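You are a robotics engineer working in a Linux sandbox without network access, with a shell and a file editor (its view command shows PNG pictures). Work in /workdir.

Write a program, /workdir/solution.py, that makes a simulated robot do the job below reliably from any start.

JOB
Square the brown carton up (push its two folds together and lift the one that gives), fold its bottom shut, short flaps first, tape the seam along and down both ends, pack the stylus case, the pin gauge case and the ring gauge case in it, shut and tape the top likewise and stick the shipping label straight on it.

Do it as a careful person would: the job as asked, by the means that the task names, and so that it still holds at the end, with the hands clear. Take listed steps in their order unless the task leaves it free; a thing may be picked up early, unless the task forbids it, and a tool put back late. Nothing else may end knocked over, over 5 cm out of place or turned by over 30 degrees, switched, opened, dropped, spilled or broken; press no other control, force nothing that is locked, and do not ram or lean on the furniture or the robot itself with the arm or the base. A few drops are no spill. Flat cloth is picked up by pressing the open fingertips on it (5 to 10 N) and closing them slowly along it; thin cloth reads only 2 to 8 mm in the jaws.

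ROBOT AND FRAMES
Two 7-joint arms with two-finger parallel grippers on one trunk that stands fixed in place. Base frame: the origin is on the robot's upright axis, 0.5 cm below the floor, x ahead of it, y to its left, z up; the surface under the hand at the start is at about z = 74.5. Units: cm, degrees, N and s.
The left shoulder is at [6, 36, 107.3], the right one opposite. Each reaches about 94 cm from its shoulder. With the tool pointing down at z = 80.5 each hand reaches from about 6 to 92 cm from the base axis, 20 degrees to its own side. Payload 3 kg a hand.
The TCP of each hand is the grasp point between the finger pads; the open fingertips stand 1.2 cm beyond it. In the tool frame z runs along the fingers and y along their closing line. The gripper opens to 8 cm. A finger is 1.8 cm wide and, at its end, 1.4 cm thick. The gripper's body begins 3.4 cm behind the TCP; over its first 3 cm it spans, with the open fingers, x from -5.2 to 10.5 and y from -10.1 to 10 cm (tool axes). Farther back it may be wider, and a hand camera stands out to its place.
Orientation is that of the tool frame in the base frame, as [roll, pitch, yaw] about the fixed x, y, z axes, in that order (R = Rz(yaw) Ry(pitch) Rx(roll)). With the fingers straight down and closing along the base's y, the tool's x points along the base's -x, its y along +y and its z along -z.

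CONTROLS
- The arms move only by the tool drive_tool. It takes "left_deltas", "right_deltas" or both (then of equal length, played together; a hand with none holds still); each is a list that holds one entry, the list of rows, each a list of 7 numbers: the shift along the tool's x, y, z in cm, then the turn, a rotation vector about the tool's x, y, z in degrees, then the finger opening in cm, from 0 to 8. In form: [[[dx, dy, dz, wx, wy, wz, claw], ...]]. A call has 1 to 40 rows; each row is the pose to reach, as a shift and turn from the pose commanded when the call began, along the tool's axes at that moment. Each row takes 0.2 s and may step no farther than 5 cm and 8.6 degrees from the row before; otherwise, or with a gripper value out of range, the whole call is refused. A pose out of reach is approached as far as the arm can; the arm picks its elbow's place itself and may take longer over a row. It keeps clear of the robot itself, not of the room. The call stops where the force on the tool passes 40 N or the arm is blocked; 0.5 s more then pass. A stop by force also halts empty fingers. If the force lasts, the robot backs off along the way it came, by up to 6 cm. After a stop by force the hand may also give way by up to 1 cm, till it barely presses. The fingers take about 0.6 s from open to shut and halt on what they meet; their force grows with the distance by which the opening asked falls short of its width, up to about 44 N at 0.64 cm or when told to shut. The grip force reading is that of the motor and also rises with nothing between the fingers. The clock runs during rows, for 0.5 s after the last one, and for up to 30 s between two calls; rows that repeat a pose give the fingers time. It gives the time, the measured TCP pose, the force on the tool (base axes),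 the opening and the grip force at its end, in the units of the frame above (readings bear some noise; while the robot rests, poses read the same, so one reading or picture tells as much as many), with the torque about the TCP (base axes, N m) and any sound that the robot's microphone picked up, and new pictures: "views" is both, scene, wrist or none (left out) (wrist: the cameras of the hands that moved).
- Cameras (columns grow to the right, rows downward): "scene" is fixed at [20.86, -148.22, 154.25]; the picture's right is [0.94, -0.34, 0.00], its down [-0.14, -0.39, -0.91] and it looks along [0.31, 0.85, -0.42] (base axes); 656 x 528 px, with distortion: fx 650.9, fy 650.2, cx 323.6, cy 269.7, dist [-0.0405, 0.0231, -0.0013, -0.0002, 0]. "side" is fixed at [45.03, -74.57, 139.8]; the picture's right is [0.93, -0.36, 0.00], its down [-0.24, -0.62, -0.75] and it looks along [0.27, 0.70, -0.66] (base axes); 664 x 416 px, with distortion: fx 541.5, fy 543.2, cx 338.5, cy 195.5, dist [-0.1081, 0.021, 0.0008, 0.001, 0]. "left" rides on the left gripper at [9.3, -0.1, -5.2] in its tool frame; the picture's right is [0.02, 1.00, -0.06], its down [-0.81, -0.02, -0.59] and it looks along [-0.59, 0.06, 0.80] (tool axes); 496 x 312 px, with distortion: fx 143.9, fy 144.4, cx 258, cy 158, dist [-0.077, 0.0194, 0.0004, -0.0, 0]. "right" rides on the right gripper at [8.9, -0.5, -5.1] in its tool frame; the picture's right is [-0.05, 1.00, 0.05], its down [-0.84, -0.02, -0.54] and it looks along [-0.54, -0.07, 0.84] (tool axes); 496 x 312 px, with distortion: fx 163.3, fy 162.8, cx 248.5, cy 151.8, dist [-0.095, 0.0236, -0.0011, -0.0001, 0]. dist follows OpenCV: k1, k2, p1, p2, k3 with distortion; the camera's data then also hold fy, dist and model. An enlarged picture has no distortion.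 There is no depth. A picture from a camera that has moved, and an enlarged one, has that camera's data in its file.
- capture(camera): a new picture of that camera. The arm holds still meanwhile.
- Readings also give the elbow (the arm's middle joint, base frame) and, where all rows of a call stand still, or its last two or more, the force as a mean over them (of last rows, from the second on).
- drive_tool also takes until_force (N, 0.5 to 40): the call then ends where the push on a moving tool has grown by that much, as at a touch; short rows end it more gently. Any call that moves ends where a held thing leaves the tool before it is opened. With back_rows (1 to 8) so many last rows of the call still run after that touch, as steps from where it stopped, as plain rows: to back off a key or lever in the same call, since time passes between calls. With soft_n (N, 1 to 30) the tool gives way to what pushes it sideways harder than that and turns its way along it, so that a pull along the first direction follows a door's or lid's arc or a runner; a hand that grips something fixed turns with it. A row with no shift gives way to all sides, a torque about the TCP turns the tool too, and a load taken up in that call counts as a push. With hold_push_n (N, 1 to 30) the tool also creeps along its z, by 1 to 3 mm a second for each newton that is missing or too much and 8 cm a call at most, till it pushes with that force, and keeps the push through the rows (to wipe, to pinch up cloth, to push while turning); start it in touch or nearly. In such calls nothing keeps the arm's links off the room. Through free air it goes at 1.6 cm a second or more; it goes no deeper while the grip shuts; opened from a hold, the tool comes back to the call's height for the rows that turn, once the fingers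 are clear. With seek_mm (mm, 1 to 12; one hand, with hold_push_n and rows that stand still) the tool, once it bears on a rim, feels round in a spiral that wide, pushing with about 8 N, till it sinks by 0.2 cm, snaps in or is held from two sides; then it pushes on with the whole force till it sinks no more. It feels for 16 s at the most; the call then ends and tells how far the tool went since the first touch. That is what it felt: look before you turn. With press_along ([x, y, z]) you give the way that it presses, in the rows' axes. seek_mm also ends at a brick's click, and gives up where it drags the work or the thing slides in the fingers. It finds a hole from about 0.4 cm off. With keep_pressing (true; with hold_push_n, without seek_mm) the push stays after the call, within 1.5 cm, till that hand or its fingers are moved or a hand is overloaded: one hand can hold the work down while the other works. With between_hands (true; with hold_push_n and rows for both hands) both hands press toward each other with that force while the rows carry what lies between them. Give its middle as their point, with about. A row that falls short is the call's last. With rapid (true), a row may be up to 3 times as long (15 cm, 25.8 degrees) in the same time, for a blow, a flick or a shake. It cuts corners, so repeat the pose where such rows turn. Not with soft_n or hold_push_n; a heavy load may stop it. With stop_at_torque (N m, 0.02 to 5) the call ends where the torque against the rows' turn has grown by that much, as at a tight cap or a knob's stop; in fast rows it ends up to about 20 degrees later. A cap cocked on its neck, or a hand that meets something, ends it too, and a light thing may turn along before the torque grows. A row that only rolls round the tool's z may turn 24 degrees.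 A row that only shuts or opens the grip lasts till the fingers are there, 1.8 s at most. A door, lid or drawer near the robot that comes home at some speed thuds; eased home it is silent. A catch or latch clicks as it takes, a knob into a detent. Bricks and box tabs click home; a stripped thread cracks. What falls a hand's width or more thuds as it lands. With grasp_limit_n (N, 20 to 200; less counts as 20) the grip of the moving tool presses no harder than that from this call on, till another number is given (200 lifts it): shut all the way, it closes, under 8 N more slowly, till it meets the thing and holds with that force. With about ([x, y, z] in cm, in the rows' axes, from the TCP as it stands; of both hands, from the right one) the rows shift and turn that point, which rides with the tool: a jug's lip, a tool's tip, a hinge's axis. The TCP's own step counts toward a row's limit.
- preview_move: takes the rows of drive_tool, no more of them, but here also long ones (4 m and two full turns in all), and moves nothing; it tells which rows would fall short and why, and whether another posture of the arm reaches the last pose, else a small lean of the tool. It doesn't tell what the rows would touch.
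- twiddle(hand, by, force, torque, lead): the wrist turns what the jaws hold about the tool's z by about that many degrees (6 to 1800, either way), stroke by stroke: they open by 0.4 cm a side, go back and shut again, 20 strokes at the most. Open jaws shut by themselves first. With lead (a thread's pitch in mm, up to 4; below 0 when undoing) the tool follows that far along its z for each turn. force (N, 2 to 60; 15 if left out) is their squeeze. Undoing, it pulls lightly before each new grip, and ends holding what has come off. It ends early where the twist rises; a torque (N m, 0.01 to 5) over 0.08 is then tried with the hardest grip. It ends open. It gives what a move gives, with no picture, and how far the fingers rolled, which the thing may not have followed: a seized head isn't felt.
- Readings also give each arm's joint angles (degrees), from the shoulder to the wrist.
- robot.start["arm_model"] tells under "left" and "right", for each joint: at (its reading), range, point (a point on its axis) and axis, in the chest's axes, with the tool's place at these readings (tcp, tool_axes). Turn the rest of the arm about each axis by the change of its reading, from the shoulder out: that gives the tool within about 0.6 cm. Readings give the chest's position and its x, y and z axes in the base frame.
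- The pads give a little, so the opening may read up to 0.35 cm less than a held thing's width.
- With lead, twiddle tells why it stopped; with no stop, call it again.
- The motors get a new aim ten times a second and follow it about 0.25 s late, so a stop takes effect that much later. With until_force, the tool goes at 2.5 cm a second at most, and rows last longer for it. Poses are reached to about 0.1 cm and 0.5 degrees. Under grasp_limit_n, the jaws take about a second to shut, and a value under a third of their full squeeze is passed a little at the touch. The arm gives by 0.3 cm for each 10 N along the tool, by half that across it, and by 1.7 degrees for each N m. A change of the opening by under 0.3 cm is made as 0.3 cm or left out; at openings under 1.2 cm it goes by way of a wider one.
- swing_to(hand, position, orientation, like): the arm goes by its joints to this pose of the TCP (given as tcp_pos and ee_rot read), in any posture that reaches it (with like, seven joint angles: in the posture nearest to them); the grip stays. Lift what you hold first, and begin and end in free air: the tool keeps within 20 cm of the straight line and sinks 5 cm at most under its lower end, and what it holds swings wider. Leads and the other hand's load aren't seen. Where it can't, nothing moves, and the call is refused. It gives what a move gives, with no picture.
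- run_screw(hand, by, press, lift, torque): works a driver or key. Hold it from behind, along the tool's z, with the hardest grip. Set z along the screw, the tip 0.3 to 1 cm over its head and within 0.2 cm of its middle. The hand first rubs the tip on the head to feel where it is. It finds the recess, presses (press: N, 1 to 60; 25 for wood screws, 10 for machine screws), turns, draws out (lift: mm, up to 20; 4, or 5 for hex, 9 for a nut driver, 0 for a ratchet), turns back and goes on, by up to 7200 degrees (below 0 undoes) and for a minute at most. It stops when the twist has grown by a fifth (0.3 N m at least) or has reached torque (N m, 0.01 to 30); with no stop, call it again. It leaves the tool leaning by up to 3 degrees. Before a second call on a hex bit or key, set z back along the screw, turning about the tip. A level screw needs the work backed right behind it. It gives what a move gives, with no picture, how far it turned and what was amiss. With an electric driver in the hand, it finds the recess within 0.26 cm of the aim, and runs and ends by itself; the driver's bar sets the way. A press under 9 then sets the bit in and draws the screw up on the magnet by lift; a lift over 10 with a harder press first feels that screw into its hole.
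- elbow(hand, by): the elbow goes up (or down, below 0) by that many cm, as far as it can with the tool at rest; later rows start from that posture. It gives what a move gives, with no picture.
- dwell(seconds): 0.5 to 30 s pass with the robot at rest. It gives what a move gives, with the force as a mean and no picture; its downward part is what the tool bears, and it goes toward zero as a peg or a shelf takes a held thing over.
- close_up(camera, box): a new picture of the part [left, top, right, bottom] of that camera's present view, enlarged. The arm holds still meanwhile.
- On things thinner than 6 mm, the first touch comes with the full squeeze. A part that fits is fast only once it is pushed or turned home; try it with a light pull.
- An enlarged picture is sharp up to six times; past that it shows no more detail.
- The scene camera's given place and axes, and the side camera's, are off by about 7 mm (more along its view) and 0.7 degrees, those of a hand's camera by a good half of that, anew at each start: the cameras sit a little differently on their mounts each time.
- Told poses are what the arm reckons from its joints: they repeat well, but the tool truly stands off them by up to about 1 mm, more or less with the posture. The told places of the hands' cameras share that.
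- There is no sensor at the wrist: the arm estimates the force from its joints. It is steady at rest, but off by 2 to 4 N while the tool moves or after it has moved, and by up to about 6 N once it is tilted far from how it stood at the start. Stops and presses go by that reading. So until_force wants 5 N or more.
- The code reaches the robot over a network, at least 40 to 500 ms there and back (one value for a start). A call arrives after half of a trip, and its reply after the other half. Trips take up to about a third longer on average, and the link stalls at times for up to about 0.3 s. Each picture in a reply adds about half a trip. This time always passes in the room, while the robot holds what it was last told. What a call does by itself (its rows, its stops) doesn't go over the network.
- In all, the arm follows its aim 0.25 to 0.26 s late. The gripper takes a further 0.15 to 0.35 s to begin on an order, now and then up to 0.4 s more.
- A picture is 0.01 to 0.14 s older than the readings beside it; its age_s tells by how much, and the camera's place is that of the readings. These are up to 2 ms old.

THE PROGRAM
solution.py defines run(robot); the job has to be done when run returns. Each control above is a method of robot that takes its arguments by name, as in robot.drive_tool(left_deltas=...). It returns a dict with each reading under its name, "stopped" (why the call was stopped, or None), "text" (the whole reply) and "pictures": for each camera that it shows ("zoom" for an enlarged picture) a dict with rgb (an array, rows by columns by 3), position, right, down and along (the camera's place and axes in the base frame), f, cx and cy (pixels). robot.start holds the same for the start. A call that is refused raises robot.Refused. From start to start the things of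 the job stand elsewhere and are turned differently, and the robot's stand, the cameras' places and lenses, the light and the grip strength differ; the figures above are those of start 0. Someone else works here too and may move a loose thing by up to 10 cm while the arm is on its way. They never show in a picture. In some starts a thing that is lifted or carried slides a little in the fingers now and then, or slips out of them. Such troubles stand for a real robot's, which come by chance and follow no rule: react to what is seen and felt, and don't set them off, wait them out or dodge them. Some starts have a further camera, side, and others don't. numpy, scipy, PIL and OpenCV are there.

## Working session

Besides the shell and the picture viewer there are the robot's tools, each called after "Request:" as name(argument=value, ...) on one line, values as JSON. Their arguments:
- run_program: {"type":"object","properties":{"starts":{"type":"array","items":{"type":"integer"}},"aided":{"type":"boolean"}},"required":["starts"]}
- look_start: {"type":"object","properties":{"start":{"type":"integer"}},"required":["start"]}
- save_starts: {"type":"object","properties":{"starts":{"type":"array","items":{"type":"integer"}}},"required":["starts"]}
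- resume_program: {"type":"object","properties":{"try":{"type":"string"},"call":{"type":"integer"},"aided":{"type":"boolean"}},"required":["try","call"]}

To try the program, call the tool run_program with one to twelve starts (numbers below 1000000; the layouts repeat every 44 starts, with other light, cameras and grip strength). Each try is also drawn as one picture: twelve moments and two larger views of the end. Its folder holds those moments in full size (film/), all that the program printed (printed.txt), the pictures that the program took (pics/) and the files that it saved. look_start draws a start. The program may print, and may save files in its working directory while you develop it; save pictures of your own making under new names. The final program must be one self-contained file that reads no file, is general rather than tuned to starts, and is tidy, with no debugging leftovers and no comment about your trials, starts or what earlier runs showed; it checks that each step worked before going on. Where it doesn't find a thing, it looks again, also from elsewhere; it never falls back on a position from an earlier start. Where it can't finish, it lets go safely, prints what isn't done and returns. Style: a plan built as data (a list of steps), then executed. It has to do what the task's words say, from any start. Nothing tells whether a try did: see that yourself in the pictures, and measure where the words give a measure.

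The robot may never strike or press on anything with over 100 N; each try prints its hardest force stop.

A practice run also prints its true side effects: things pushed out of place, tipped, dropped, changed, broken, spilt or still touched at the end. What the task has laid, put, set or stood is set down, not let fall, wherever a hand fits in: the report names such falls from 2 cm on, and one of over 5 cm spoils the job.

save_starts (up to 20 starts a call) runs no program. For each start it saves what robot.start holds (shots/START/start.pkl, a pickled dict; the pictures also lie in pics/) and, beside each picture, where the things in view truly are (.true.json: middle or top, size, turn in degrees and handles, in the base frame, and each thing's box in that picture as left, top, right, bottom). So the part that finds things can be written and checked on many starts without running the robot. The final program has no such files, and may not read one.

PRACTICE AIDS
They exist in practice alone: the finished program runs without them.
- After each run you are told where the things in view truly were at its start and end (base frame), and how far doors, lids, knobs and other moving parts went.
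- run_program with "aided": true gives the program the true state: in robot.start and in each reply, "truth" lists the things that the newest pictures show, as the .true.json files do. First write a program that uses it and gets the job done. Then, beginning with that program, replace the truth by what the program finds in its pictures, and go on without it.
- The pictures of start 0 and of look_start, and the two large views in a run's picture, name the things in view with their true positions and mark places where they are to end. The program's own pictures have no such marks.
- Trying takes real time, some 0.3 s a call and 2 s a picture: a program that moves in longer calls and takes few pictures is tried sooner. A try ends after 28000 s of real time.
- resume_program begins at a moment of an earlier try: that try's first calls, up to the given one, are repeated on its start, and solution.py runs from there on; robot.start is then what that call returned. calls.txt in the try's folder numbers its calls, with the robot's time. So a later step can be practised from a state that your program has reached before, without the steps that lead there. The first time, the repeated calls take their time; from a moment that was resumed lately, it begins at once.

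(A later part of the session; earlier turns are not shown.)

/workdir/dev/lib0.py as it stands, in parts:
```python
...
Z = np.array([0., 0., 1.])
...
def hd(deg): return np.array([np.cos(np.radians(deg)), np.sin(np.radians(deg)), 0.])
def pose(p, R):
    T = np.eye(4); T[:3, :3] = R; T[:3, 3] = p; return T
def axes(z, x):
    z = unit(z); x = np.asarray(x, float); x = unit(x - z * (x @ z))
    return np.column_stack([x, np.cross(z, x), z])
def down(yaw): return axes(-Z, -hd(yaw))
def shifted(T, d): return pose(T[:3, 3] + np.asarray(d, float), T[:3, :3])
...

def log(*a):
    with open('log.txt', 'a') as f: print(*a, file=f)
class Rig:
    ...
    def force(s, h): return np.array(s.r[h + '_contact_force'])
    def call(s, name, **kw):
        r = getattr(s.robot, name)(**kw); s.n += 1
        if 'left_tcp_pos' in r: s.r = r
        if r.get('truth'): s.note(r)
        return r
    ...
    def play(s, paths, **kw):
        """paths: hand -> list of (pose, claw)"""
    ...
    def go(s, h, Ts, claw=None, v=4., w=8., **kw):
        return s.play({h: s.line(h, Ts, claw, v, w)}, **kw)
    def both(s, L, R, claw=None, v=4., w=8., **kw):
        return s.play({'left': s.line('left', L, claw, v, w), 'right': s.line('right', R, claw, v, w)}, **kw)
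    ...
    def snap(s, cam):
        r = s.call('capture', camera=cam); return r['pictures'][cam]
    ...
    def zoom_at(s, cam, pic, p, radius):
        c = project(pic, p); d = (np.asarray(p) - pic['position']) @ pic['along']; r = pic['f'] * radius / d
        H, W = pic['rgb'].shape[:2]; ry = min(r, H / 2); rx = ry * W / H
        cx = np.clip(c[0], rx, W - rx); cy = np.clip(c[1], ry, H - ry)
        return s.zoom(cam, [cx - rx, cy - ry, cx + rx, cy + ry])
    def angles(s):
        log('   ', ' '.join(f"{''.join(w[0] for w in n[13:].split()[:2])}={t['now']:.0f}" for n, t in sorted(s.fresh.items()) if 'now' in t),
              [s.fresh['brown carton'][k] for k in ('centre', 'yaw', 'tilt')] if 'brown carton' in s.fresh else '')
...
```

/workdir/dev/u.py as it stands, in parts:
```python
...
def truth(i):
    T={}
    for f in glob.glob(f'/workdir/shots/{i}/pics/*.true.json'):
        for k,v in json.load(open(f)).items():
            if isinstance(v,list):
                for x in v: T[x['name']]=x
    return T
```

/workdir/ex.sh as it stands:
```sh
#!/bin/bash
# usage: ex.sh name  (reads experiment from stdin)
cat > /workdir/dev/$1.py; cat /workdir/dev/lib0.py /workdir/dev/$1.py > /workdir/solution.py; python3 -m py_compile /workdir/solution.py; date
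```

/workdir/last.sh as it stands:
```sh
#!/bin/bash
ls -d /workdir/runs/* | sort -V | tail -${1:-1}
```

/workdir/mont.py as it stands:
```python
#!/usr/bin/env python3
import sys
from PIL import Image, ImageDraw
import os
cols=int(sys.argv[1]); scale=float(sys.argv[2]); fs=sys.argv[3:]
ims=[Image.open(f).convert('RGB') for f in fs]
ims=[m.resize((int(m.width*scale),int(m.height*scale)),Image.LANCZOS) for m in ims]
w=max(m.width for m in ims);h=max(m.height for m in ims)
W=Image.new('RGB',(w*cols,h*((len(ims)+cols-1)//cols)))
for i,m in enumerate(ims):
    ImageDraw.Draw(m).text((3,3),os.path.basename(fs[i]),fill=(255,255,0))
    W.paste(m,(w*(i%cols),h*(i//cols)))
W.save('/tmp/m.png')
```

Request:
resume_program(try="006_start2", call=4)

```text
start 2: the program ran to its end; ended at 34 s after 18 calls; force stops 0; side effects: none; picture: runs/008_start2/film.png
truly, at the start (base frame, cm): brown carton middle [64.6, -13.0, 75.0], turned -87.0 degrees; stylus case middle [64.8, 15.0, 76.2], turned -15.0 degrees; brown carton inside top [60.2, -13.2, 82.4], turned -87.0 degrees; pin gauge case middle [62.2, 3.1, 76.4], turned -134.0 degrees; ring gauge case middle [76.2, 5.6, 76.5], turned -95.0 degrees; shipping label middle [86.7, 12.5, 82.4], turned -100.0 degrees; brown carton back bottom flap middle [56.6, -27.9, 75.9], turned to 0.0 degrees (shut 90.0, open 0.0); brown carton right bottom flap middle [57.2, -30.5, 75.3], turned to -0.0 degrees (shut 90.0, open 0.0); brown carton back wall middle [65.3, -27.4, 75.9], turned to 178.0 degrees (shut 90.0, open 0.0); brown carton right wall middle [65.5, -30.1, 75.3], turned to 2.0 degrees (shut 90.0, open 0.0); brown carton front bottom flap middle [55.9, -13.5, 75.0], turned to 0.0 degrees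 (shut 90.0, open 0.0); brown carton left bottom flap middle [56.1, -10.8, 75.7], turned to 0.0 degrees (shut 90.0, open 0.0); brown carton back top flap middle [74.0, -27.0, 75.9], turned to 0.0 degrees (shut 90.0, open 0.0); brown carton right top flap middle [73.8, -29.6, 75.3], turned to -0.0 degrees (shut 90.0, open 0.0); brown carton left wall middle [64.5, -10.4, 75.7], turned to 2.0 degrees (shut 90.0, open 0.0); brown carton front top flap middle [73.3, -12.6, 75.0], turned to 0.0 degrees (shut 90.0, open 0.0)
truly, at the end (base frame, cm): brown carton middle [59.3, -15.9, 75.0], turned -91.0 degrees; stylus case middle [64.8, 15.0, 76.2], turned -15.0 degrees; brown carton inside top [54.9, -15.9, 82.4], turned -91.0 degrees; pin gauge case middle [62.2, 3.1, 76.4], turned -134.0 degrees; ring gauge case middle [76.2, 5.6, 76.5], turned -95.0 degrees; shipping label middle [86.7, 12.5, 82.4], turned -100.0 degrees; brown carton left bottom flap middle [51.0, -13.2, 75.7], turned to -0.0 degrees (shut 90.0, open 0.0); brown carton left wall middle [59.3, -13.3, 75.7], turned to 2.0 degrees (shut 90.0, open 0.0); brown carton front bottom flap middle [50.6, -15.9, 75.0], turned to 0.0 degrees (shut 90.0, open 0.0); brown carton left top flap middle [67.6, -13.4, 75.7], turned to -0.0 degrees (shut 90.0, open 0.0); brown carton front top flap middle [68.0, -16.0, 75.0], turned to 0.0 degrees (shut 90.0, open 0.0); brown carton back bottom flap middle [50.4, -30.3, 75.9], turned to 0.0 degrees (shut 90.0, open 0.0); brown carton back wall middle [59.2, -30.4, 75.9], turned to 178.0 degrees (shut 90.0, open 0.0); brown carton right bottom flap middle [50.8, -32.9, 75.3], turned to 0.2 degrees (shut 90.0, open 0.0); brown carton right wall middle [59.1, -33.0,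 75.3], turned to 2.0 degrees (shut 90.0, open 0.0); brown carton back top flap middle [67.9, -30.5, 75.9], turned to 0.0 degrees (shut 90.0, open 0.0)
truly, parts that move: brown carton back bottom flap turns from 90 (shut) to 0 (open) degrees: 0 at the start, 0 to 0 on the way, 0 at the end; brown carton right bottom flap turns from 90 (shut) to 0 (open) degrees: -0 at the start, -0 to 0.2 on the way, 0.2 at the end; brown carton back wall turns from 90 (shut) to 0 (open) degrees: 178 at the start, 178 to 178 on the way, 178 at the end; brown carton right wall turns from 90 (shut) to 0 (open) degrees: 2 at the start, 2 to 2 on the way, 2 at the end; brown carton front bottom flap turns from 90 (shut) to 0 (open) degrees: 0 at the start, 0 to 0 on the way, 0 at the end; brown carton left bottom flap turns from 90 (shut) to 0 (open) degrees: 0 at the start, 0 to 0 on the way, -0 at the end; brown carton back top flap turns from 90 (shut) to 0 (open) degrees: 0 at the start, 0 to 0 on the way, 0 at the end; brown carton right top flap turns from 90 (shut) to 0 (open) degrees: -0 at the start, -0 to -0 on the way, -0 at the end
```

```bash
cd /workdir; R=$(./last.sh); cat $R/log.txt | cut -c1-230; ./mont.py 3 1.2 $R/pics/*zoom*.png
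```

```text
#1 t=10.7 r:[43.18 -6.38 77.36] e=0.10,0.2 F=[-0.9  2.4  0.2] g=8.0 
#4 t=13.3 r:[ 43.07 -23.23  77.26] e=0.06,0.2 F=[0.2 1.8 0. ] g=8.0 
#7 t=16.1 r:[ 43.12 -40.38  77.26] e=0.08,0.1 F=[0.3 1.6 0.7] g=8.0 
#10 t=20.4 r:[ 43.16 -40.46  92.2 ] e=0.12,0.3 F=[-0.5  2.  -1.2] g=8.0 
#11 t=25.8 l:[54.97  0.01 95.01] e=0.03,0.0 F=[-0.2 -0.3  0.7] g=8.0 r:[ 54.65 -15.08  92.83] e=2.00,8.2 F=[4.  3.4 0. ] g=8.0 the right wrist leant on something, up to 39 N | stopped in row 19 (right hand): the arm was blocked (h
#14 t=29.8 l:[58.98 -4.   95.01] e=0.02,0.3 F=[-0.6 -0.5 -0.6] g=8.0 
#16 t=31.6 l:[55.06 -3.94 95.01] e=0.09,0.3 F=[-0.1 -0.5 -0.8] g=0.0 
#17 t=33.0 l:[55.04 -3.94 95.  ] e=0.07,0.3 F=[-0.4 -0.5 -0.7] g=0.0 
```

View /tmp/m.png

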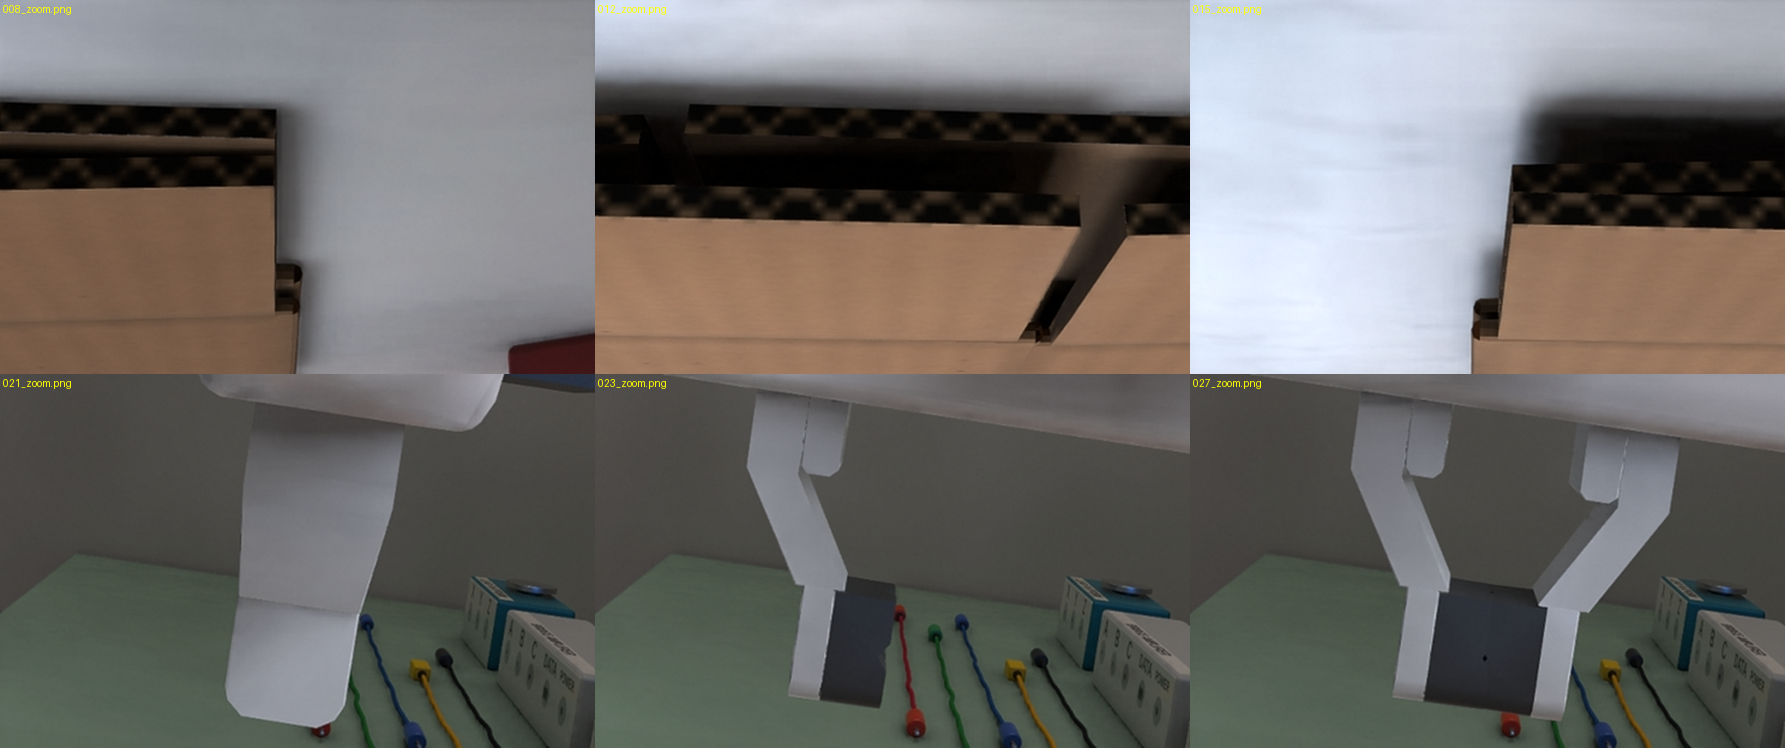

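```bash
cd /workdir && sed -i "s/t\['now'\]:.0f/t['now']:.1f/" dev/lib0.py && ./ex.sh e3 <<'E'
def run(robot):
    g = Rig(robot)
    e = hd(-90); X = hd(0); c = np.array([59.1, -16.2, 74.85]); L = 19.7; W = 14.4
    A = c - e * L / 2; B = A + (L + W) * e
    pic = g.snap('scene')
    for tl, tr in ((0, 0), (10, 15), (-10, -10)):
        log('tilt', tl, tr)
        RL = axes(-Z + e * np.tan(np.radians(tl)), -e); RR = axes(-Z + e * np.tan(np.radians(tr)), e)
        g.both(pose(A - 2.5 * e + 6 * Z, RL), pose(B + 2.5 * e + 6 * Z, RR), claw=4)
        g.both(pose(A - 2.5 * e + 1.4 * Z, RL), pose(B + 2.5 * e + 1.4 * Z, RR), v=1)
        g.both(pose(A - .7 * e + 1.4 * Z, RL), pose(B + .7 * e + 1.4 * Z, RR), v=.3)
        g.go('right', shifted(g.aim['right'], 1.5 * Z - .2 * e), v=.3)
        for k in range(4):
            g.zoom_at('scene', pic, c + 8 * e + 3 * Z, 18); g.angles()
            if g.truth['brown carton left wall']['now'] > 4: return
            if k < 3: g.both(shifted(g.aim['left'], .35 * e), shifted(g.aim['right'], -.35 * e + .3 * Z), v=.2)
        g.both(pose(A - .7 * e + 1.4 * Z, RL), pose(B + .7 * e + 1.4 * Z, RR), v=.5)
        g.both(pose(A - 2.5 * e + 2 * Z, RL), pose(B + 2.5 * e + 2 * Z, RR), v=1)
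E
```

```text
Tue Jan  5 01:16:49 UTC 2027
```

Request:
resume_program(try="006_start2", call=4, aided=true)

```text
start 2: the program ran to its end; ended at 24 s after 12 calls; force stops 0; side effects: parcel right is still touched; parcel left is still touched; picture: runs/009_start2/film.png
truly, at the start (base frame, cm): brown carton middle [64.6, -13.0, 75.0], turned -87.0 degrees; stylus case middle [64.8, 15.0, 76.2], turned -15.0 degrees; brown carton inside top [60.2, -13.2, 82.4], turned -87.0 degrees; pin gauge case middle [62.2, 3.1, 76.4], turned -134.0 degrees; ring gauge case middle [76.2, 5.6, 76.5], turned -95.0 degrees; shipping label middle [86.7, 12.5, 82.4], turned -100.0 degrees; brown carton back bottom flap middle [56.6, -27.9, 75.9], turned to 0.0 degrees (shut 90.0, open 0.0); brown carton right bottom flap middle [57.2, -30.5, 75.3], turned to -0.0 degrees (shut 90.0, open 0.0); brown carton back wall middle [65.3, -27.4, 75.9], turned to 178.0 degrees (shut 90.0, open 0.0); brown carton right wall middle [65.5, -30.1, 75.3], turned to 2.0 degrees (shut 90.0, open 0.0); brown carton front bottom flap middle [55.9, -13.5, 75.0], turned to 0.0 degrees (shut 90.0, open 0.0); brown carton left bottom flap middle [56.1, -10.8, 75.7], turned to 0.0 degrees (shut 90.0, open 0.0); brown carton back top flap middle [74.0, -27.0, 75.9], turned to 0.0 degrees (shut 90.0, open 0.0); brown carton right top flap middle [73.8, -29.6, 75.3], turned to -0.0 degrees (shut 90.0, open 0.0); brown carton left wall middle [64.5, -10.4, 75.7], turned to 2.0 degrees (shut 90.0, open 0.0); brown carton front top flap middle [73.3, -12.6, 75.0], turned to 0.0 degrees (shut 90.0, open 0.0)
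truly, at the end (base frame, cm): brown carton middle [59.2, -16.2, 75.0], turned -90.0 degrees; stylus case middle [64.8, 15.0, 76.2], turned -15.0 degrees; brown carton inside top [54.8, -16.2, 82.4], turned -90.0 degrees; pin gauge case middle [62.2, 3.1, 76.4], turned -134.0 degrees; ring gauge case middle [76.2, 5.6, 76.5], turned -95.0 degrees; shipping label middle [86.7, 12.5, 82.4], turned -100.0 degrees; brown carton left wall middle [59.2, -13.3, 77.2], turned to 14.1 degrees (shut 90.0, open 0.0); brown carton right wall middle [59.2, -33.1, 76.8], turned to 14.1 degrees (shut 90.0, open 0.0); brown carton back wall middle [59.2, -30.2, 78.9], turned to 165.9 degrees (shut 90.0, open 0.0); brown carton left top flap middle [67.6, -13.3, 77.2], turned to -0.0 degrees (shut 90.0, open 0.0); brown carton left bottom flap middle [50.9, -13.3, 77.2], turned to -0.0 degrees (shut 90.0, open 0.0); brown carton right top flap middle [67.5, -33.1, 76.8], turned to -0.0 degrees (shut 90.0, open 0.0); brown carton right bottom flap middle [50.8, -33.0, 76.8], turned to -0.0 degrees (shut 90.0, open 0.0); brown carton front top flap middle [67.9, -16.2, 75.0], turned to 0.0 degrees (shut 90.0, open 0.0); brown carton back top flap middle [67.9, -30.2, 78.9], turned to 0.0 degrees (shut 90.0, open 0.0); brown carton back bottom flap middle [50.5, -30.2, 78.9], turned to 0.0 degrees (shut 90.0, open 0.0)
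truly, parts that move: brown carton back bottom flap turns from 90 (shut) to 0 (open) degrees: 0 at the start, 0 to 0 on the way, 0 at the end; brown carton right bottom flap turns from 90 (shut) to 0 (open) degrees: -0 at the start, -0 to -0 on the way, -0 at the end; brown carton back wall turns from 90 (shut) to 0 (open) degrees: 178 at the start, 165.9 to 178 on the way, 165.9 at the end; brown carton right wall turns from 90 (shut) to 0 (open) degrees: 2 at the start, 2 to 14.1 on the way, 14.1 at the end; brown carton front bottom flap turns from 90 (shut) to 0 (open) degrees: 0 at the start, 0 to 0 on the way, 0 at the end; brown carton left bottom flap turns from 90 (shut) to 0 (open) degrees: 0 at the start, 0 to 0 on the way, -0 at the end; brown carton back top flap turns from 90 (shut) to 0 (open) degrees: 0 at the start, 0 to 0 on the way, 0 at the end; brown carton right top flap turns from 90 (shut) to 0 (open) degrees: -0 at the start, -0 to -0 on the way, -0 at the end
```

```bash
cd /workdir; R=$(./last.sh); cat $R/log.txt | cut -c1-230; ./mont.py 4 .5 $R/pics/*zoom*.png
```

```text
tilt 0 0
#2 t=12.3 l:[59.16 -3.77 80.88] e=0.10,0.3 F=[-0.5  0.6 -0.4] g=4.0 r:[ 59.12 -42.99  80.82] e=0.05,0.5 F=[-1.   1.1  1. ] g=4.0 
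#3 t=14.1 l:[59.16 -3.86 76.28] e=0.07,0.1 F=[0.2 0.5 0.7] g=4.0 r:[ 59.15 -42.91  76.2 ] e=0.08,0.4 F=[0.8 2.1 0.6] g=4.0 
#4 t=16.1 l:[59.15 -5.39 76.27] e=0.27,0.2 F=[0.  5.3 1. ] g=4.0 r:[ 59.14 -41.29  76.2 ] e=0.15,0.1 F=[ 0.  -4.7  0.3] g=4.0 
#5 t=18.0 r:[ 59.14 -41.2   77.73] e=0.25,0.1 F=[-0.3 -6.   0.8] g=4.0 
    bb=0.0 bt=0.0 bw=178.0 ft=0.0 lb=0.0 lt=0.0 lw=2.0 rb=-0.0 rt=-0.0 rw=2.0 [[59.0, -16.0, 75.4], -90.0, 2]
#7 t=19.8 l:[59.26 -5.43 76.27] e=0.59,0.4 F=[-0.7 13.8  2.7] g=4.0 r:[ 59.14 -41.22  78.08] e=0.62,0.3 F=[ -0.6 -12.    0.5] g=4.0 
    bb=0.0 bt=0.0 bw=178.0 ft=0.0 lb=0.0 lt=0.0 lw=2.0 rb=-0.0 rt=-0.0 rw=2.0 [[59.1, -16.1, 75.5], -90.0, 3]
#9 t=21.6 l:[59.29 -5.43 76.28] e=0.94,0.7 F=[-2.4 21.1  4.7] g=4.0 r:[ 59.09 -41.17  78.39] e=0.92,0.5 F=[  0.  -21.1   0.7] g=4.0 
    bb=0.0 bt=0.0 bw=178.0 ft=0.0 lb=0.0 lt=0.0 lw=2.0 rb=-0.0 rt=-0.0 rw=2.0 [[59.1, -16.1, 75.6], -90.0, 3]
#11 t=23.4 l:[59.43 -5.47 76.26] e=1.27,0.9 F=[-1.9 27.1  5.8] g=4.0 r:[ 59.12 -41.01  78.81] e=1.12,0.5 F=[ -0.7 -24.5   3.5] g=4.0 
    bb=0.0 bt=0.0 bw=166.8 ft=0.0 lb=-0.0 lt=-0.0 lw=13.3 rb=-0.0 rt=-0.0 rw=13.3 [[59.2, -16.2, 75.0], -90.0, 0]
```

```bash
cd /workdir && ./ex.sh e3 <<'E'
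def run(robot):
    g = Rig(robot)
    e = hd(-90); X = hd(0); c = np.array([59.1, -16.2, 74.85]); L = 19.7; W = 14.4
    A = c - e * L / 2; B = A + (L + W) * e; Hn = A + L * e + .4 * Z
    RL = axes(-Z, -e); RR = axes(-Z, e)
    g.aim['left'] = pose(A + .35 * e + 1.4 * Z, RL); g.aim['right'] = pose(B - .55 * e + 3.8 * Z, RR)
    pic = g.snap('scene')
    def P(th, r=W + .6):
        x = np.radians(th)
        return pose(Hn + W * (e * np.cos(x) + Z * np.sin(x)) + (r - W) * e - Z * min(1.5, th / 30), RR)
    def see(): g.zoom_at('scene', pic, c + 8 * e + 3 * Z, 20); g.angles()
    g.both(pose(A - .6 * e + 1.4 * Z, RL), P(18), v=.3); see()
    g.go('right', [P(t) for t in range(20, 46, 5)]); see()
    g.go('left', pose(A - 1. * e + 1.6 * Z, axes(-Z + .3 * e, -e)))
    g.go('right', [P(t, W + 1) for t in range(45, 14, -5)]); see()
    g.go('right', [P(t, W + 1) for t in range(15, 71, 5)]); see()
    g.go('right', [P(t, W + 1) for t in range(70, 14, -5)]); see()
    g.call('dwell', seconds=20); see()
E
```

```text
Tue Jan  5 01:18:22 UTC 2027
```

Request:
resume_program(try="009_start2", call=16, aided=true)

```text
start 2: the program ran to its end; ended at 61 s after 14 calls; force stops 0; side effects: parcel left is still touched; picture: runs/010_start2/film.png
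truly, at the start (base frame, cm): brown carton middle [64.6, -13.0, 75.0], turned -87.0 degrees; stylus case middle [64.8, 15.0, 76.2], turned -15.0 degrees; brown carton inside top [60.2, -13.2, 82.4], turned -87.0 degrees; pin gauge case middle [62.2, 3.1, 76.4], turned -134.0 degrees; ring gauge case middle [76.2, 5.6, 76.5], turned -95.0 degrees; shipping label middle [86.7, 12.5, 82.4], turned -100.0 degrees; brown carton back bottom flap middle [56.6, -27.9, 75.9], turned to 0.0 degrees (shut 90.0, open 0.0); brown carton right bottom flap middle [57.2, -30.5, 75.3], turned to -0.0 degrees (shut 90.0, open 0.0); brown carton back wall middle [65.3, -27.4, 75.9], turned to 178.0 degrees (shut 90.0, open 0.0); brown carton right wall middle [65.5, -30.1, 75.3], turned to 2.0 degrees (shut 90.0, open 0.0); brown carton front bottom flap middle [55.9, -13.5, 75.0], turned to 0.0 degrees (shut 90.0, open 0.0); brown carton left bottom flap middle [56.1, -10.8, 75.7], turned to 0.0 degrees (shut 90.0, open 0.0); brown carton back top flap middle [74.0, -27.0, 75.9], turned to 0.0 degrees (shut 90.0, open 0.0); brown carton right top flap middle [73.8, -29.6, 75.3], turned to -0.0 degrees (shut 90.0, open 0.0); brown carton left wall middle [64.5, -10.4, 75.7], turned to 2.0 degrees (shut 90.0, open 0.0); brown carton front top flap middle [73.3, -12.6, 75.0], turned to 0.0 degrees (shut 90.0, open 0.0)
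truly, at the end (base frame, cm): brown carton middle [59.0, -16.4, 75.0], turned -90.0 degrees; stylus case middle [64.8, 15.0, 76.2], turned -15.0 degrees; brown carton inside top [54.6, -16.4, 82.4], turned -90.0 degrees; pin gauge case middle [62.2, 3.1, 76.4], turned -134.0 degrees; ring gauge case middle [76.2, 5.6, 76.5], turned -95.0 degrees; shipping label middle [86.7, 12.5, 82.4], turned -100.0 degrees; brown carton left wall middle [59.0, -13.0, 78.6], turned to 26.4 degrees (shut 90.0, open 0.0); brown carton right wall middle [59.1, -32.8, 78.3], turned to 26.4 degrees (shut 90.0, open 0.0); brown carton left top flap middle [67.4, -12.9, 78.6], turned to 0.0 degrees (shut 90.0, open 0.0); brown carton left bottom flap middle [50.7, -13.0, 78.6], turned to 0.0 degrees (shut 90.0, open 0.0); brown carton right top flap middle [67.4, -32.8, 78.3], turned to -0.0 degrees (shut 90.0, open 0.0); brown carton right bottom flap middle [50.8, -32.8, 78.3], turned to -0.0 degrees (shut 90.0, open 0.0); brown carton back wall middle [59.1, -29.4, 81.8], turned to 153.6 degrees (shut 90.0, open 0.0); brown carton front top flap middle [67.8, -16.4, 75.0], turned to 0.0 degrees (shut 90.0, open 0.0); brown carton front bottom flap middle [50.3, -16.5, 75.0], turned to 0.0 degrees (shut 90.0, open 0.0); brown carton back top flap middle [67.8, -29.3, 81.8], turned to 0.0 degrees (shut 90.0, open 0.0)
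truly, parts that move: brown carton back bottom flap turns from 90 (shut) to 0 (open) degrees: 0 at the start, 0 to 0 on the way, 0 at the end; brown carton right bottom flap turns from 90 (shut) to 0 (open) degrees: -0 at the start, -0 to -0 on the way, -0 at the end; brown carton back wall turns from 90 (shut) to 0 (open) degrees: 178 at the start, 107.1 to 178 on the way, 153.6 at the end; brown carton right wall turns from 90 (shut) to 0 (open) degrees: 2 at the start, 2 to 72.9 on the way, 26.4 at the end; brown carton front bottom flap turns from 90 (shut) to 0 (open) degrees: 0 at the start, 0 to 0 on the way, 0 at the end; brown carton left bottom flap turns from 90 (shut) to 0 (open) degrees: 0 at the start, 0 to 0 on the way, 0 at the end; brown carton back top flap turns from 90 (shut) to 0 (open) degrees: 0 at the start, 0 to 0 on the way, 0 at the end; brown carton right top flap turns from 90 (shut) to 0 (open) degrees: -0 at the start, -0 to -0 on the way, -0 at the end
```

```bash
cd /workdir; R=$(./last.sh); cat $R/log.txt | cut -c1-230; head -20 $R/calls.txt | tr '\n' ';'; ./mont.py 3 .5 $R/pics/*zoom*.png
```

```text
#2 t=25.7 l:[59.27 -5.34 76.26] e=0.44,0.3 F=[0.8 9.6 2.2] g=4.0 r:[ 59.14 -40.78  79.1 ] e=0.44,0.2 F=[-0.6 -8.9 -0.5] g=4.0 
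    bb=-0.0 bt=-0.0 bw=164.0 ft=0.0 lb=-0.0 lt=-0.0 lw=16.0 rb=-0.0 rt=-0.0 rw=16.0 [[59.1, -16.1, 75.0], -90.0, 0]
#4 t=28.1 r:[ 59.24 -37.72  84.61] e=1.13,0.2 F=[ -1.9 -21.2  14.1] g=4.0 
    bb=-0.0 bt=-0.0 bw=139.3 ft=0.0 lb=-0.0 lt=-0.0 lw=40.7 rb=-0.0 rt=-0.0 rw=40.7 [[59.2, -15.8, 75.0], -90.0, 0]
#6 t=29.9 l:[59.26 -4.64 76.27] e=0.75,0.6 F=[ 0.4 14.  -2.3] g=4.0 
#7 t=32.0 r:[ 59.12 -41.07  78.43] e=0.12,0.2 F=[-0.1 -1.   1.6] g=4.0 
    bb=-0.0 bt=-0.0 bw=165.8 ft=0.0 lb=-0.0 lt=-0.0 lw=14.2 rb=-0.0 rt=-0.0 rw=14.2 [[59.0, -16.2, 75.2], -90.0, 1]
#9 t=35.6 r:[ 59.1  -32.21  87.26] e=0.24,0.2 F=[-0.3 -4.8  0.8] g=4.0 
    bb=0.0 bt=0.0 bw=107.1 ft=0.0 lb=0.0 lt=0.0 lw=72.9 rb=-0.0 rt=-0.0 rw=72.9 [[59.1, -16.7, 75.1], -90.0, 0]
#11 t=39.1 r:[ 59.16 -40.95  78.42] e=0.08,0.2 F=[-0.1  1.7 -0.1] g=4.0 
    bt=0.0 bw=153.6 fb=0.0 ft=0.0 lb=0.0 lt=0.0 lw=26.4 rb=-0.0 rt=-0.0 rw=26.4 [[59.0, -16.4, 75.0], -90.0, 0]
    bt=0.0 bw=153.6 fb=0.0 ft=0.0 lb=0.0 lt=0.0 lw=26.4 rb=-0.0 rt=-0.0 rw=26.4 [[59.0, -16.4, 75.0], -90.0, 0]
1 2.5 s drive_tool;2 4.9 s drive_tool;3 7.5 s drive_tool;4 8.8 s drive_tool;5 9.0 s capture;6 12.3 s drive_tool;7 14.1 s drive_tool;8 16.1 s drive_tool;9 18.0 s drive_tool;10 18.3 s close_up;11 19.8 s drive_tool;12 20.0 s close_up;13 21.6 s drive_tool;14 21.9 s close_up;15 23.4 s drive_tool;16 23.6 s close_up;17 24.0 s capture;18 25.7 s drive_tool;19 26.0 s close_up;20 28.1 s drive_tool;
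```

View /tmp/m.png

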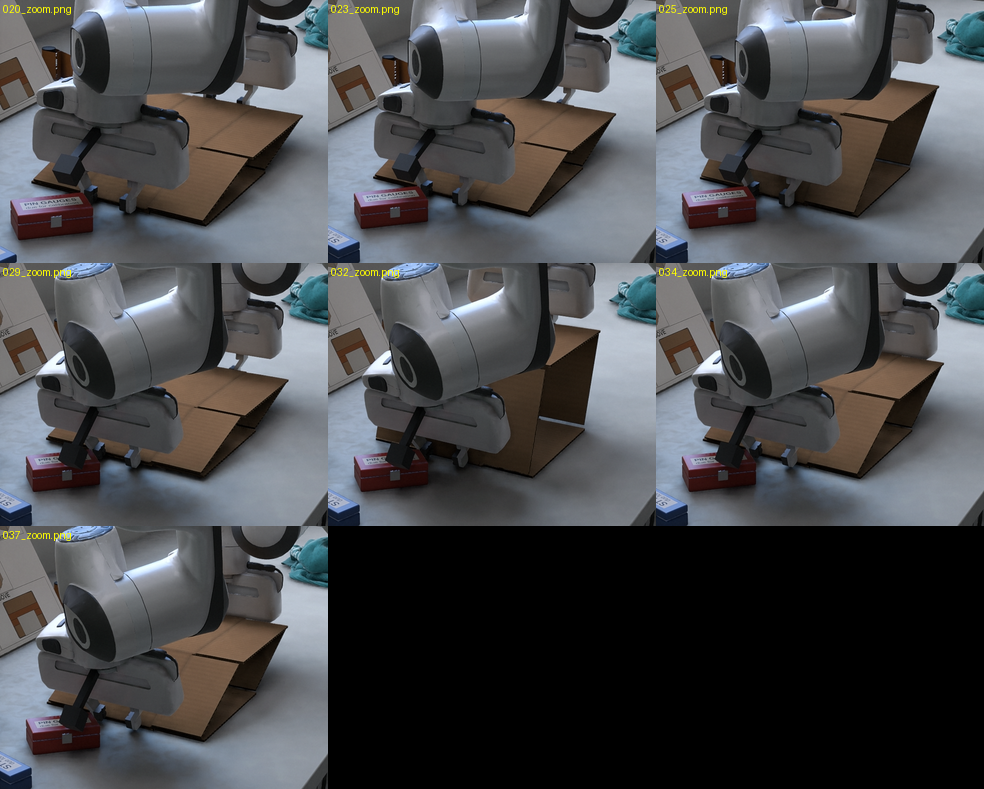

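```bash
cd /workdir && sed -i "s/^def log(\*a):/QUIET = [0]\ndef log(*a):\n    if QUIET[0] and str(a[0]).startswith('#'): return/" dev/lib0.py && ./ex.sh e3 <<'E'
def run(robot):
    g = Rig(robot); QUIET[0] = 1
    L = 19.7; W = 14.4
    pic = g.snap('scene')
    for tl, hl, mode, tr, hr, lift in ((0, .2, 0, 0, .2, 2), (0, 0, 0, 0, .2, 2), (4, 0.05, 0, 0, .2, 2), (4, 0.05, 0, 4, .55, 2), (4, 0.05, 0, -10, .2, 2), (4, 0.05, 1, 10, .2, 2), (4, 0.05, 1, 10, .6, 2), (-6, 0.05, 1, 10, .6, 2), (4, 0.05, 1, 10, .6, 1), (10, 0.1, 1, 10, .6, 2)):
        t = g.truth['brown carton']; c = np.array(t['centre']); c[2] = 74.85; e = hd(t['yaw']); b = np.cross(e, Z)
        A = c - e * L / 2; B = A + (L + W) * e
        RL = axes(-Z + e * np.tan(np.radians(tl)), -e); RR = axes(-Z - e * np.tan(np.radians(tr)), b if mode else e)
        PL = A - .9 * e + (1.2 + hl) * Z
        PR = B + .9 * e + (1.2 + hr) * Z
        if mode: PR = B + (hr + .24) * Z - RR @ np.array([0, 4 * np.sign(RR[:, 1] @ e), 1.2])
        g.claw = {'left': 4, 'right': 8 if mode else 4}
        g.both(pose(PL - 1.5 * e + 4 * Z, RL), pose(PR + 1.5 * e + 4 * Z, RR))
        g.both(pose(PL - 1.5 * e, RL), pose(PR + 1.5 * e, RR), v=1)
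        g.both(pose(PL + .15 * e, RL), pose(PR - .15 * e, RR), v=.4)
        g.go('right', shifted(g.aim['right'], lift * Z - .1 * e), v=.4)
        out = []
        for k in range(10):
            out.append((round((g.force('right') - g.force('left')) @ e / 2), g.truth['brown carton left wall']['now']))
            if out[-1][1] > 4 or out[-1][0] > 33: break
            g.both(shifted(g.aim['left'], .15 * e), shifted(g.aim['right'], -.15 * e), v=.2)
        log((tl, hl, mode, tr, hr, lift), out, g.n)
        g.both(pose(PL + .15 * e, RL), pose(PR - .15 * e, RR), v=.5)
        g.both([pose(PL - 1.5 * e, RL), pose(PL - 1.5 * e + 4 * Z, RL)], [pose(PR + 1.5 * e, RR), pose(PR + 1.5 * e + 4 * Z, RR)], v=1)
E
```

```text
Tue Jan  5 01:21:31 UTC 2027
```

Request:
resume_program(try="006_start2", call=4, aided=true)

```text
start 2: the program ran to its end; ended at 163 s after 110 calls; force stops 2, the hardest at 41 N; side effects: none; picture: runs/011_start2/film.png
truly, at the start (base frame, cm): brown carton middle [64.6, -13.0, 75.0], turned -87.0 degrees; stylus case middle [64.8, 15.0, 76.2], turned -15.0 degrees; brown carton inside top [60.2, -13.2, 82.4], turned -87.0 degrees; pin gauge case middle [62.2, 3.1, 76.4], turned -134.0 degrees; ring gauge case middle [76.2, 5.6, 76.5], turned -95.0 degrees; shipping label middle [86.7, 12.5, 82.4], turned -100.0 degrees; brown carton back bottom flap middle [56.6, -27.9, 75.9], turned to 0.0 degrees (shut 90.0, open 0.0); brown carton right bottom flap middle [57.2, -30.5, 75.3], turned to -0.0 degrees (shut 90.0, open 0.0); brown carton back wall middle [65.3, -27.4, 75.9], turned to 178.0 degrees (shut 90.0, open 0.0); brown carton right wall middle [65.5, -30.1, 75.3], turned to 2.0 degrees (shut 90.0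, open 0.0); brown carton front bottom flap middle [55.9, -13.5, 75.0], turned to 0.0 degrees (shut 90.0, open 0.0); brown carton left bottom flap middle [56.1, -10.8, 75.7], turned to 0.0 degrees (shut 90.0, open 0.0); brown carton back top flap middle [74.0, -27.0, 75.9], turned to 0.0 degrees (shut 90.0, open 0.0); brown carton right top flap middle [73.8, -29.6, 75.3], turned to -0.0 degrees (shut 90.0, open 0.0); brown carton left wall middle [64.5, -10.4, 75.7], turned to 2.0 degrees (shut 90.0, open 0.0); brown carton front top flap middle [73.3, -12.6, 75.0], turned to 0.0 degrees (shut 90.0, open 0.0)
truly, at the end (base frame, cm): brown carton middle [59.3, -22.1, 75.0], turned -90.0 degrees; stylus case middle [64.8, 15.0, 76.2], turned -15.0 degrees; brown carton inside top [54.8, -22.1, 82.4], turned -90.0 degrees; pin gauge case middle [62.2, 3.1, 76.4], turned -134.0 degrees; ring gauge case middle [76.2, 5.6, 76.5], turned -95.0 degrees; shipping label middle [86.7, 12.5, 82.4], turned -100.0 degrees; brown carton right wall middle [59.2, -39.1, 75.3], turned to 2.0 degrees (shut 90.0, open 0.0); brown carton back wall middle [59.2, -36.5, 75.9], turned to 178.0 degrees (shut 90.0, open 0.0); brown carton left wall middle [59.3, -19.4, 75.7], turned to 2.0 degrees (shut 90.0, open 0.0); brown carton right bottom flap middle [50.9, -39.1, 75.3], turned to 0.3 degrees (shut 90.0, open 0.0); brown carton right top flap middle [67.6, -39.1, 75.3], turned to 0.3 degrees (shut 90.0, open 0.0); brown carton back bottom flap middle [50.5, -36.5, 75.9], turned to 0.1 degrees (shut 90.0, open 0.0); brown carton back top flap middle [68.0, -36.5, 75.9], turned to 0.1 degrees (shut 90.0, open 0.0); brown carton left bottom flap middle [50.9, -19.4, 75.7], turned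 to 0.0 degrees (shut 90.0, open 0.0); brown carton left top flap middle [67.6, -19.4, 75.7], turned to 0.0 degrees (shut 90.0, open 0.0); brown carton front bottom flap middle [50.5, -22.1, 75.0], turned to 0.1 degrees (shut 90.0, open 0.0)
truly, parts that move: brown carton back bottom flap turns from 90 (shut) to 0 (open) degrees: 0 at the start, 0 to 0.1 on the way, 0.1 at the end; brown carton right bottom flap turns from 90 (shut) to 0 (open) degrees: -0 at the start, -0 to 0.3 on the way, 0.3 at the end; brown carton back wall turns from 90 (shut) to 0 (open) degrees: 178 at the start, 168.3 to 178 on the way, 178 at the end; brown carton right wall turns from 90 (shut) to 0 (open) degrees: 2 at the start, 2 to 11.7 on the way, 2 at the end; brown carton front bottom flap turns from 90 (shut) to 0 (open) degrees: 0 at the start, 0 to 0.1 on the way, 0.1 at the end; brown carton left bottom flap turns from 90 (shut) to 0 (open) degrees: 0 at the start, 0 to 0 on the way, 0 at the end; brown carton back top flap turns from 90 (shut) to 0 (open) degrees: 0 at the start, 0 to 0.1 on the way, 0.1 at the end; brown carton right top flap turns from 90 (shut) to 0 (open) degrees: -0 at the start, -0 to 0.3 on the way, 0.3 at the end
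```

```bash
cd /workdir; R=$(./last.sh); cat $R/log.txt | cut -c1-230
```

```text
(0, 0.2, 0, 0, 0.2, 2) [(4, 2.0), (6, 2.0), (10, 2.0), (14, 2.0), (16, 2.0), (20, 2.0), (23, 2.0), (24, 3.8), (28, 11.8)] 13
(0, 0, 0, 0, 0.2, 2) [(4, 2.0), (7, 2.0), (10, 2.0), (13, 2.0), (16, 2.0), (18, 2.0), (22, 2.0), (24, 2.0), (28, 2.0), (30, 10.5)] 28
(4, 0.05, 0, 0, 0.2, 2) [(4, 2.0), (8, 2.0), (11, 2.0), (14, 2.0), (16, 2.0), (20, 2.0), (23, 2.0), (27, 2.1), (30, 2.1), (31, 10.8)] 43
(4, 0.05, 0, 4, 0.55, 2) [(20, 10.1)] 49
(4, 0.05, 0, -10, 0.2, 2) [(19, 2.0), (22, 10.3)] 56
(4, 0.05, 1, 10, 0.2, 2) [(19, 2.0), (21, 2.0), (26, 2.0), (29, 2.0), (33, 2.0), (-1, 2.0), (-1, 2.0), (-1, 2.0), (-1, 2.0), (-1, 2.0)] 72
(4, 0.05, 1, 10, 0.6, 2) [(3, 2.0), (5, 2.0), (10, 2.3), (11, 7.9)] 81
(-6, 0.05, 1, 10, 0.6, 2) [(2, 2.0), (5, 2.0), (8, 2.0), (12, 2.0), (13, 8.8)] 91
(4, 0.05, 1, 10, 0.6, 1) [(4, 2.0), (8, 2.0), (10, 2.0), (13, 6.5)] 100
(10, 0.1, 1, 10, 0.6, 2) [(6, 2.0), (8, 2.0), (10, 8.2)] 108
```

```bash
cd /workdir
./ex.sh e3 <<'E'
def run(robot):
    g = Rig(robot)
    L = 19.7; W = 14.4
    pic = g.snap('scene')
    T = pose([58, -23.5, 77.3], down(0))
    g.go('right', shifted(T, Z)); g.go('right', shifted(T, -.4 * Z), v=.3)
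    g.go('right', shifted(T, -.4 * Z + [0, -2, 0]), v=.5)
    g.go('right', shifted(T, -.4 * Z + [0, -4, 0]), v=.5); g.angles()
    g.go('right', shifted(g.aim['right'], 8 * Z))
    t = g.truth['brown carton']; c = np.array(t['centre']); c[2] = 74.85; e = hd(t['yaw']); b = np.cross(e, Z)
    A = c - e * L / 2; B = A + (L + W) * e; Hn = A + L * e + .4 * Z
    def d(a): return e * np.cos(np.radians(a)) + Z * np.sin(np.radians(a))
    def PL(x, h, lean):
        R = axes(d(lean - 90), Z); return pose(A + x * e + h * Z - R @ [.75, 0, 1.05], R)
    def PR(p, lean, gp):
        R = axes(d(-90 - lean), b); return pose(p - R @ np.array([0, gp / 2 * np.sign(R[:, 1] @ e), 1.2]), R), gp
    def see(): g.zoom_at('scene', pic, c + 4 * e + 5 * Z, 22); g.angles()
    g.claw = {'left': 4, 'right': 8}
    p0 = B + .95 * Z
    g.both(PL(-1.5, 6, 45), PR(p0 + 1.5 * e + 4 * Z, 10, 8)[0])
    g.both(PL(-1.5, 1.3, 45), PR(p0 + 1.5 * e, 10, 8)[0], v=1)
    g.both(PL(.6, 1.3, 45), PR(p0 - .2 * e, 10, 8)[0], v=.4)
    g.go('right', shifted(g.aim['right'], 2 * Z - .1 * e), v=.4)
    for k in range(8):
        g.angles()
        if g.truth['brown carton left wall']['now'] > 4: break
        g.both(shifted(g.aim['left'], .15 * e), shifted(g.aim['right'], -.15 * e), v=.2)
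    else: return
    ths = np.arange(12, 66, 4)
    g.play({'left': [(PL(np.interp(t, [12, 64], [.8, .1]), 1.3, 45), 4) for t in ths], 'right': [PR(Hn + (W - .3) * d(t), np.interp(t, [12, 64], [10, 25]), np.interp(t, [12, 64], [8, 4])) for t in ths]}); see()
    def V(t, pre):
        lean = np.interp(t, [64, 100, 145], [28, 28, 18]); a = 4 * np.sin(np.radians(lean)) / np.sin(np.radians(t))
        C = Hn + W * d(t) + .4 / np.sin(np.radians(t / 2)) * d(t / 2)
        return PR(C - (a + pre) * d(t), lean, 4)
    g.go('right', [shifted(g.aim['right'], 1.0 * e), V(70, -.5)[0]], v=.5); g.angles()
    ths = np.arange(70, 96, 5)
    g.play({'left': [(PL(np.interp(t, [70, 95], [0, -.6]), np.interp(t, [70, 95], [1.3, 3]), np.interp(t, [70, 95], [45, 68])), 4) for t in ths], 'right': [V(t, np.interp(t, [70, 95], [-.5, .2])) for t in ths]}); see()
    g.go('left', shifted(g.aim['left'], -14 * e + 6 * Z)); g.angles()
    for top in (110, 130, 145):
        g.play({'right': [V(t, .2) for t in range(95, top + 1, 5)]}); see()
        g.play({'right': [V(t, 0) for t in range(top, 94, -5)]}); g.angles()
        g.play({'right': [V(t, -.3) for t in range(95, 59, -5)]}); see()
        if top < 145: g.play({'right': [V(t, .2) for t in range(60, 96, 5)]}); g.angles()
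E
```

```text
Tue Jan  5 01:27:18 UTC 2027
```

Request:
resume_program(try="006_start2", call=4, aided=true)

```text
start 2: the program ran to its end; ended at 34 s after 18 calls; force stops 1, the hardest at 40 N; side effects: parcel pins is still touched; picture: runs/012_start2/film.png
truly, at the start (base frame, cm): brown carton middle [64.6, -13.0, 75.0], turned -87.0 degrees; stylus case middle [64.8, 15.0, 76.2], turned -15.0 degrees; brown carton inside top [60.2, -13.2, 82.4], turned -87.0 degrees; pin gauge case middle [62.2, 3.1, 76.4], turned -134.0 degrees; ring gauge case middle [76.2, 5.6, 76.5], turned -95.0 degrees; shipping label middle [86.7, 12.5, 82.4], turned -100.0 degrees; brown carton back bottom flap middle [56.6, -27.9, 75.9], turned to 0.0 degrees (shut 90.0, open 0.0); brown carton right bottom flap middle [57.2, -30.5, 75.3], turned to -0.0 degrees (shut 90.0, open 0.0); brown carton back wall middle [65.3, -27.4, 75.9], turned to 178.0 degrees (shut 90.0, open 0.0); brown carton right wall middle [65.5, -30.1, 75.3], turned to 2.0 degrees (shut 90.0, open 0.0); brown carton front bottom flap middle [55.9, -13.5, 75.0], turned to 0.0 degrees (shut 90.0, open 0.0); brown carton left bottom flap middle [56.1, -10.8, 75.7], turned to 0.0 degrees (shut 90.0, open 0.0); brown carton back top flap middle [74.0, -27.0, 75.9], turned to 0.0 degrees (shut 90.0, open 0.0); brown carton right top flap middle [73.8, -29.6, 75.3], turned to -0.0 degrees (shut 90.0, open 0.0); brown carton left wall middle [64.5, -10.4, 75.7], turned to 2.0 degrees (shut 90.0, open 0.0); brown carton front top flap middle [73.3, -12.6, 75.0], turned to 0.0 degrees (shut 90.0, open 0.0)
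truly, at the end (base frame, cm): brown carton middle [59.1, -19.8, 75.0], turned -90.0 degrees; stylus case middle [64.8, 15.0, 76.2], turned -15.0 degrees; brown carton inside top [54.7, -19.8, 82.4], turned -90.0 degrees; pin gauge case middle [62.6, 0.2, 76.4], turned -134.0 degrees; ring gauge case middle [76.2, 5.6, 76.5], turned -95.0 degrees; shipping label middle [86.7, 12.5, 82.4], turned -100.0 degrees; brown carton right wall middle [59.2, -36.9, 75.3], turned to 2.0 degrees (shut 90.0, open 0.0); brown carton back wall middle [59.1, -34.3, 75.9], turned to 178.0 degrees (shut 90.0, open 0.0); brown carton left wall middle [59.1, -17.2, 75.7], turned to 2.0 degrees (shut 90.0, open 0.0); brown carton right bottom flap middle [50.8, -36.9, 75.3], turned to -0.0 degrees (shut 90.0, open 0.0); brown carton right top flap middle [67.5, -36.9, 75.3], turned to -0.0 degrees (shut 90.0, open 0.0); brown carton back bottom flap middle [50.4, -34.3, 75.9], turned to 0.0 degrees (shut 90.0, open 0.0); brown carton left top flap middle [67.4, -17.2, 75.7], turned to 0.0 degrees (shut 90.0, open 0.0); brown carton back top flap middle [67.9, -34.2, 75.9], turned to 0.0 degrees (shut 90.0, open 0.0); brown carton left bottom flap middle [50.8, -17.2, 75.7], turned to 0.0 degrees (shut 90.0, open 0.0); brown carton front top flap middle [67.8, -19.8, 75.0], turned to 0.0 degrees (shut 90.0, open 0.0)
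truly, parts that move: brown carton back bottom flap turns from 90 (shut) to 0 (open) degrees: 0 at the start, 0 to 0 on the way, 0 at the end; brown carton right bottom flap turns from 90 (shut) to 0 (open) degrees: -0 at the start, -0 to -0 on the way, -0 at the end; brown carton back wall turns from 90 (shut) to 0 (open) degrees: 178 at the start, 178 to 178 on the way, 178 at the end; brown carton right wall turns from 90 (shut) to 0 (open) degrees: 2 at the start, 2 to 2 on the way, 2 at the end; brown carton front bottom flap turns from 90 (shut) to 0 (open) degrees: 0 at the start, 0 to 0 on the way, 0 at the end; brown carton left bottom flap turns from 90 (shut) to 0 (open) degrees: 0 at the start, 0 to 0 on the way, 0 at the end; brown carton back top flap turns from 90 (shut) to 0 (open) degrees: 0 at the start, 0 to 0 on the way, 0 at the end; brown carton right top flap turns from 90 (shut) to 0 (open) degrees: -0 at the start, -0 to -0 on the way, -0 at the end
```

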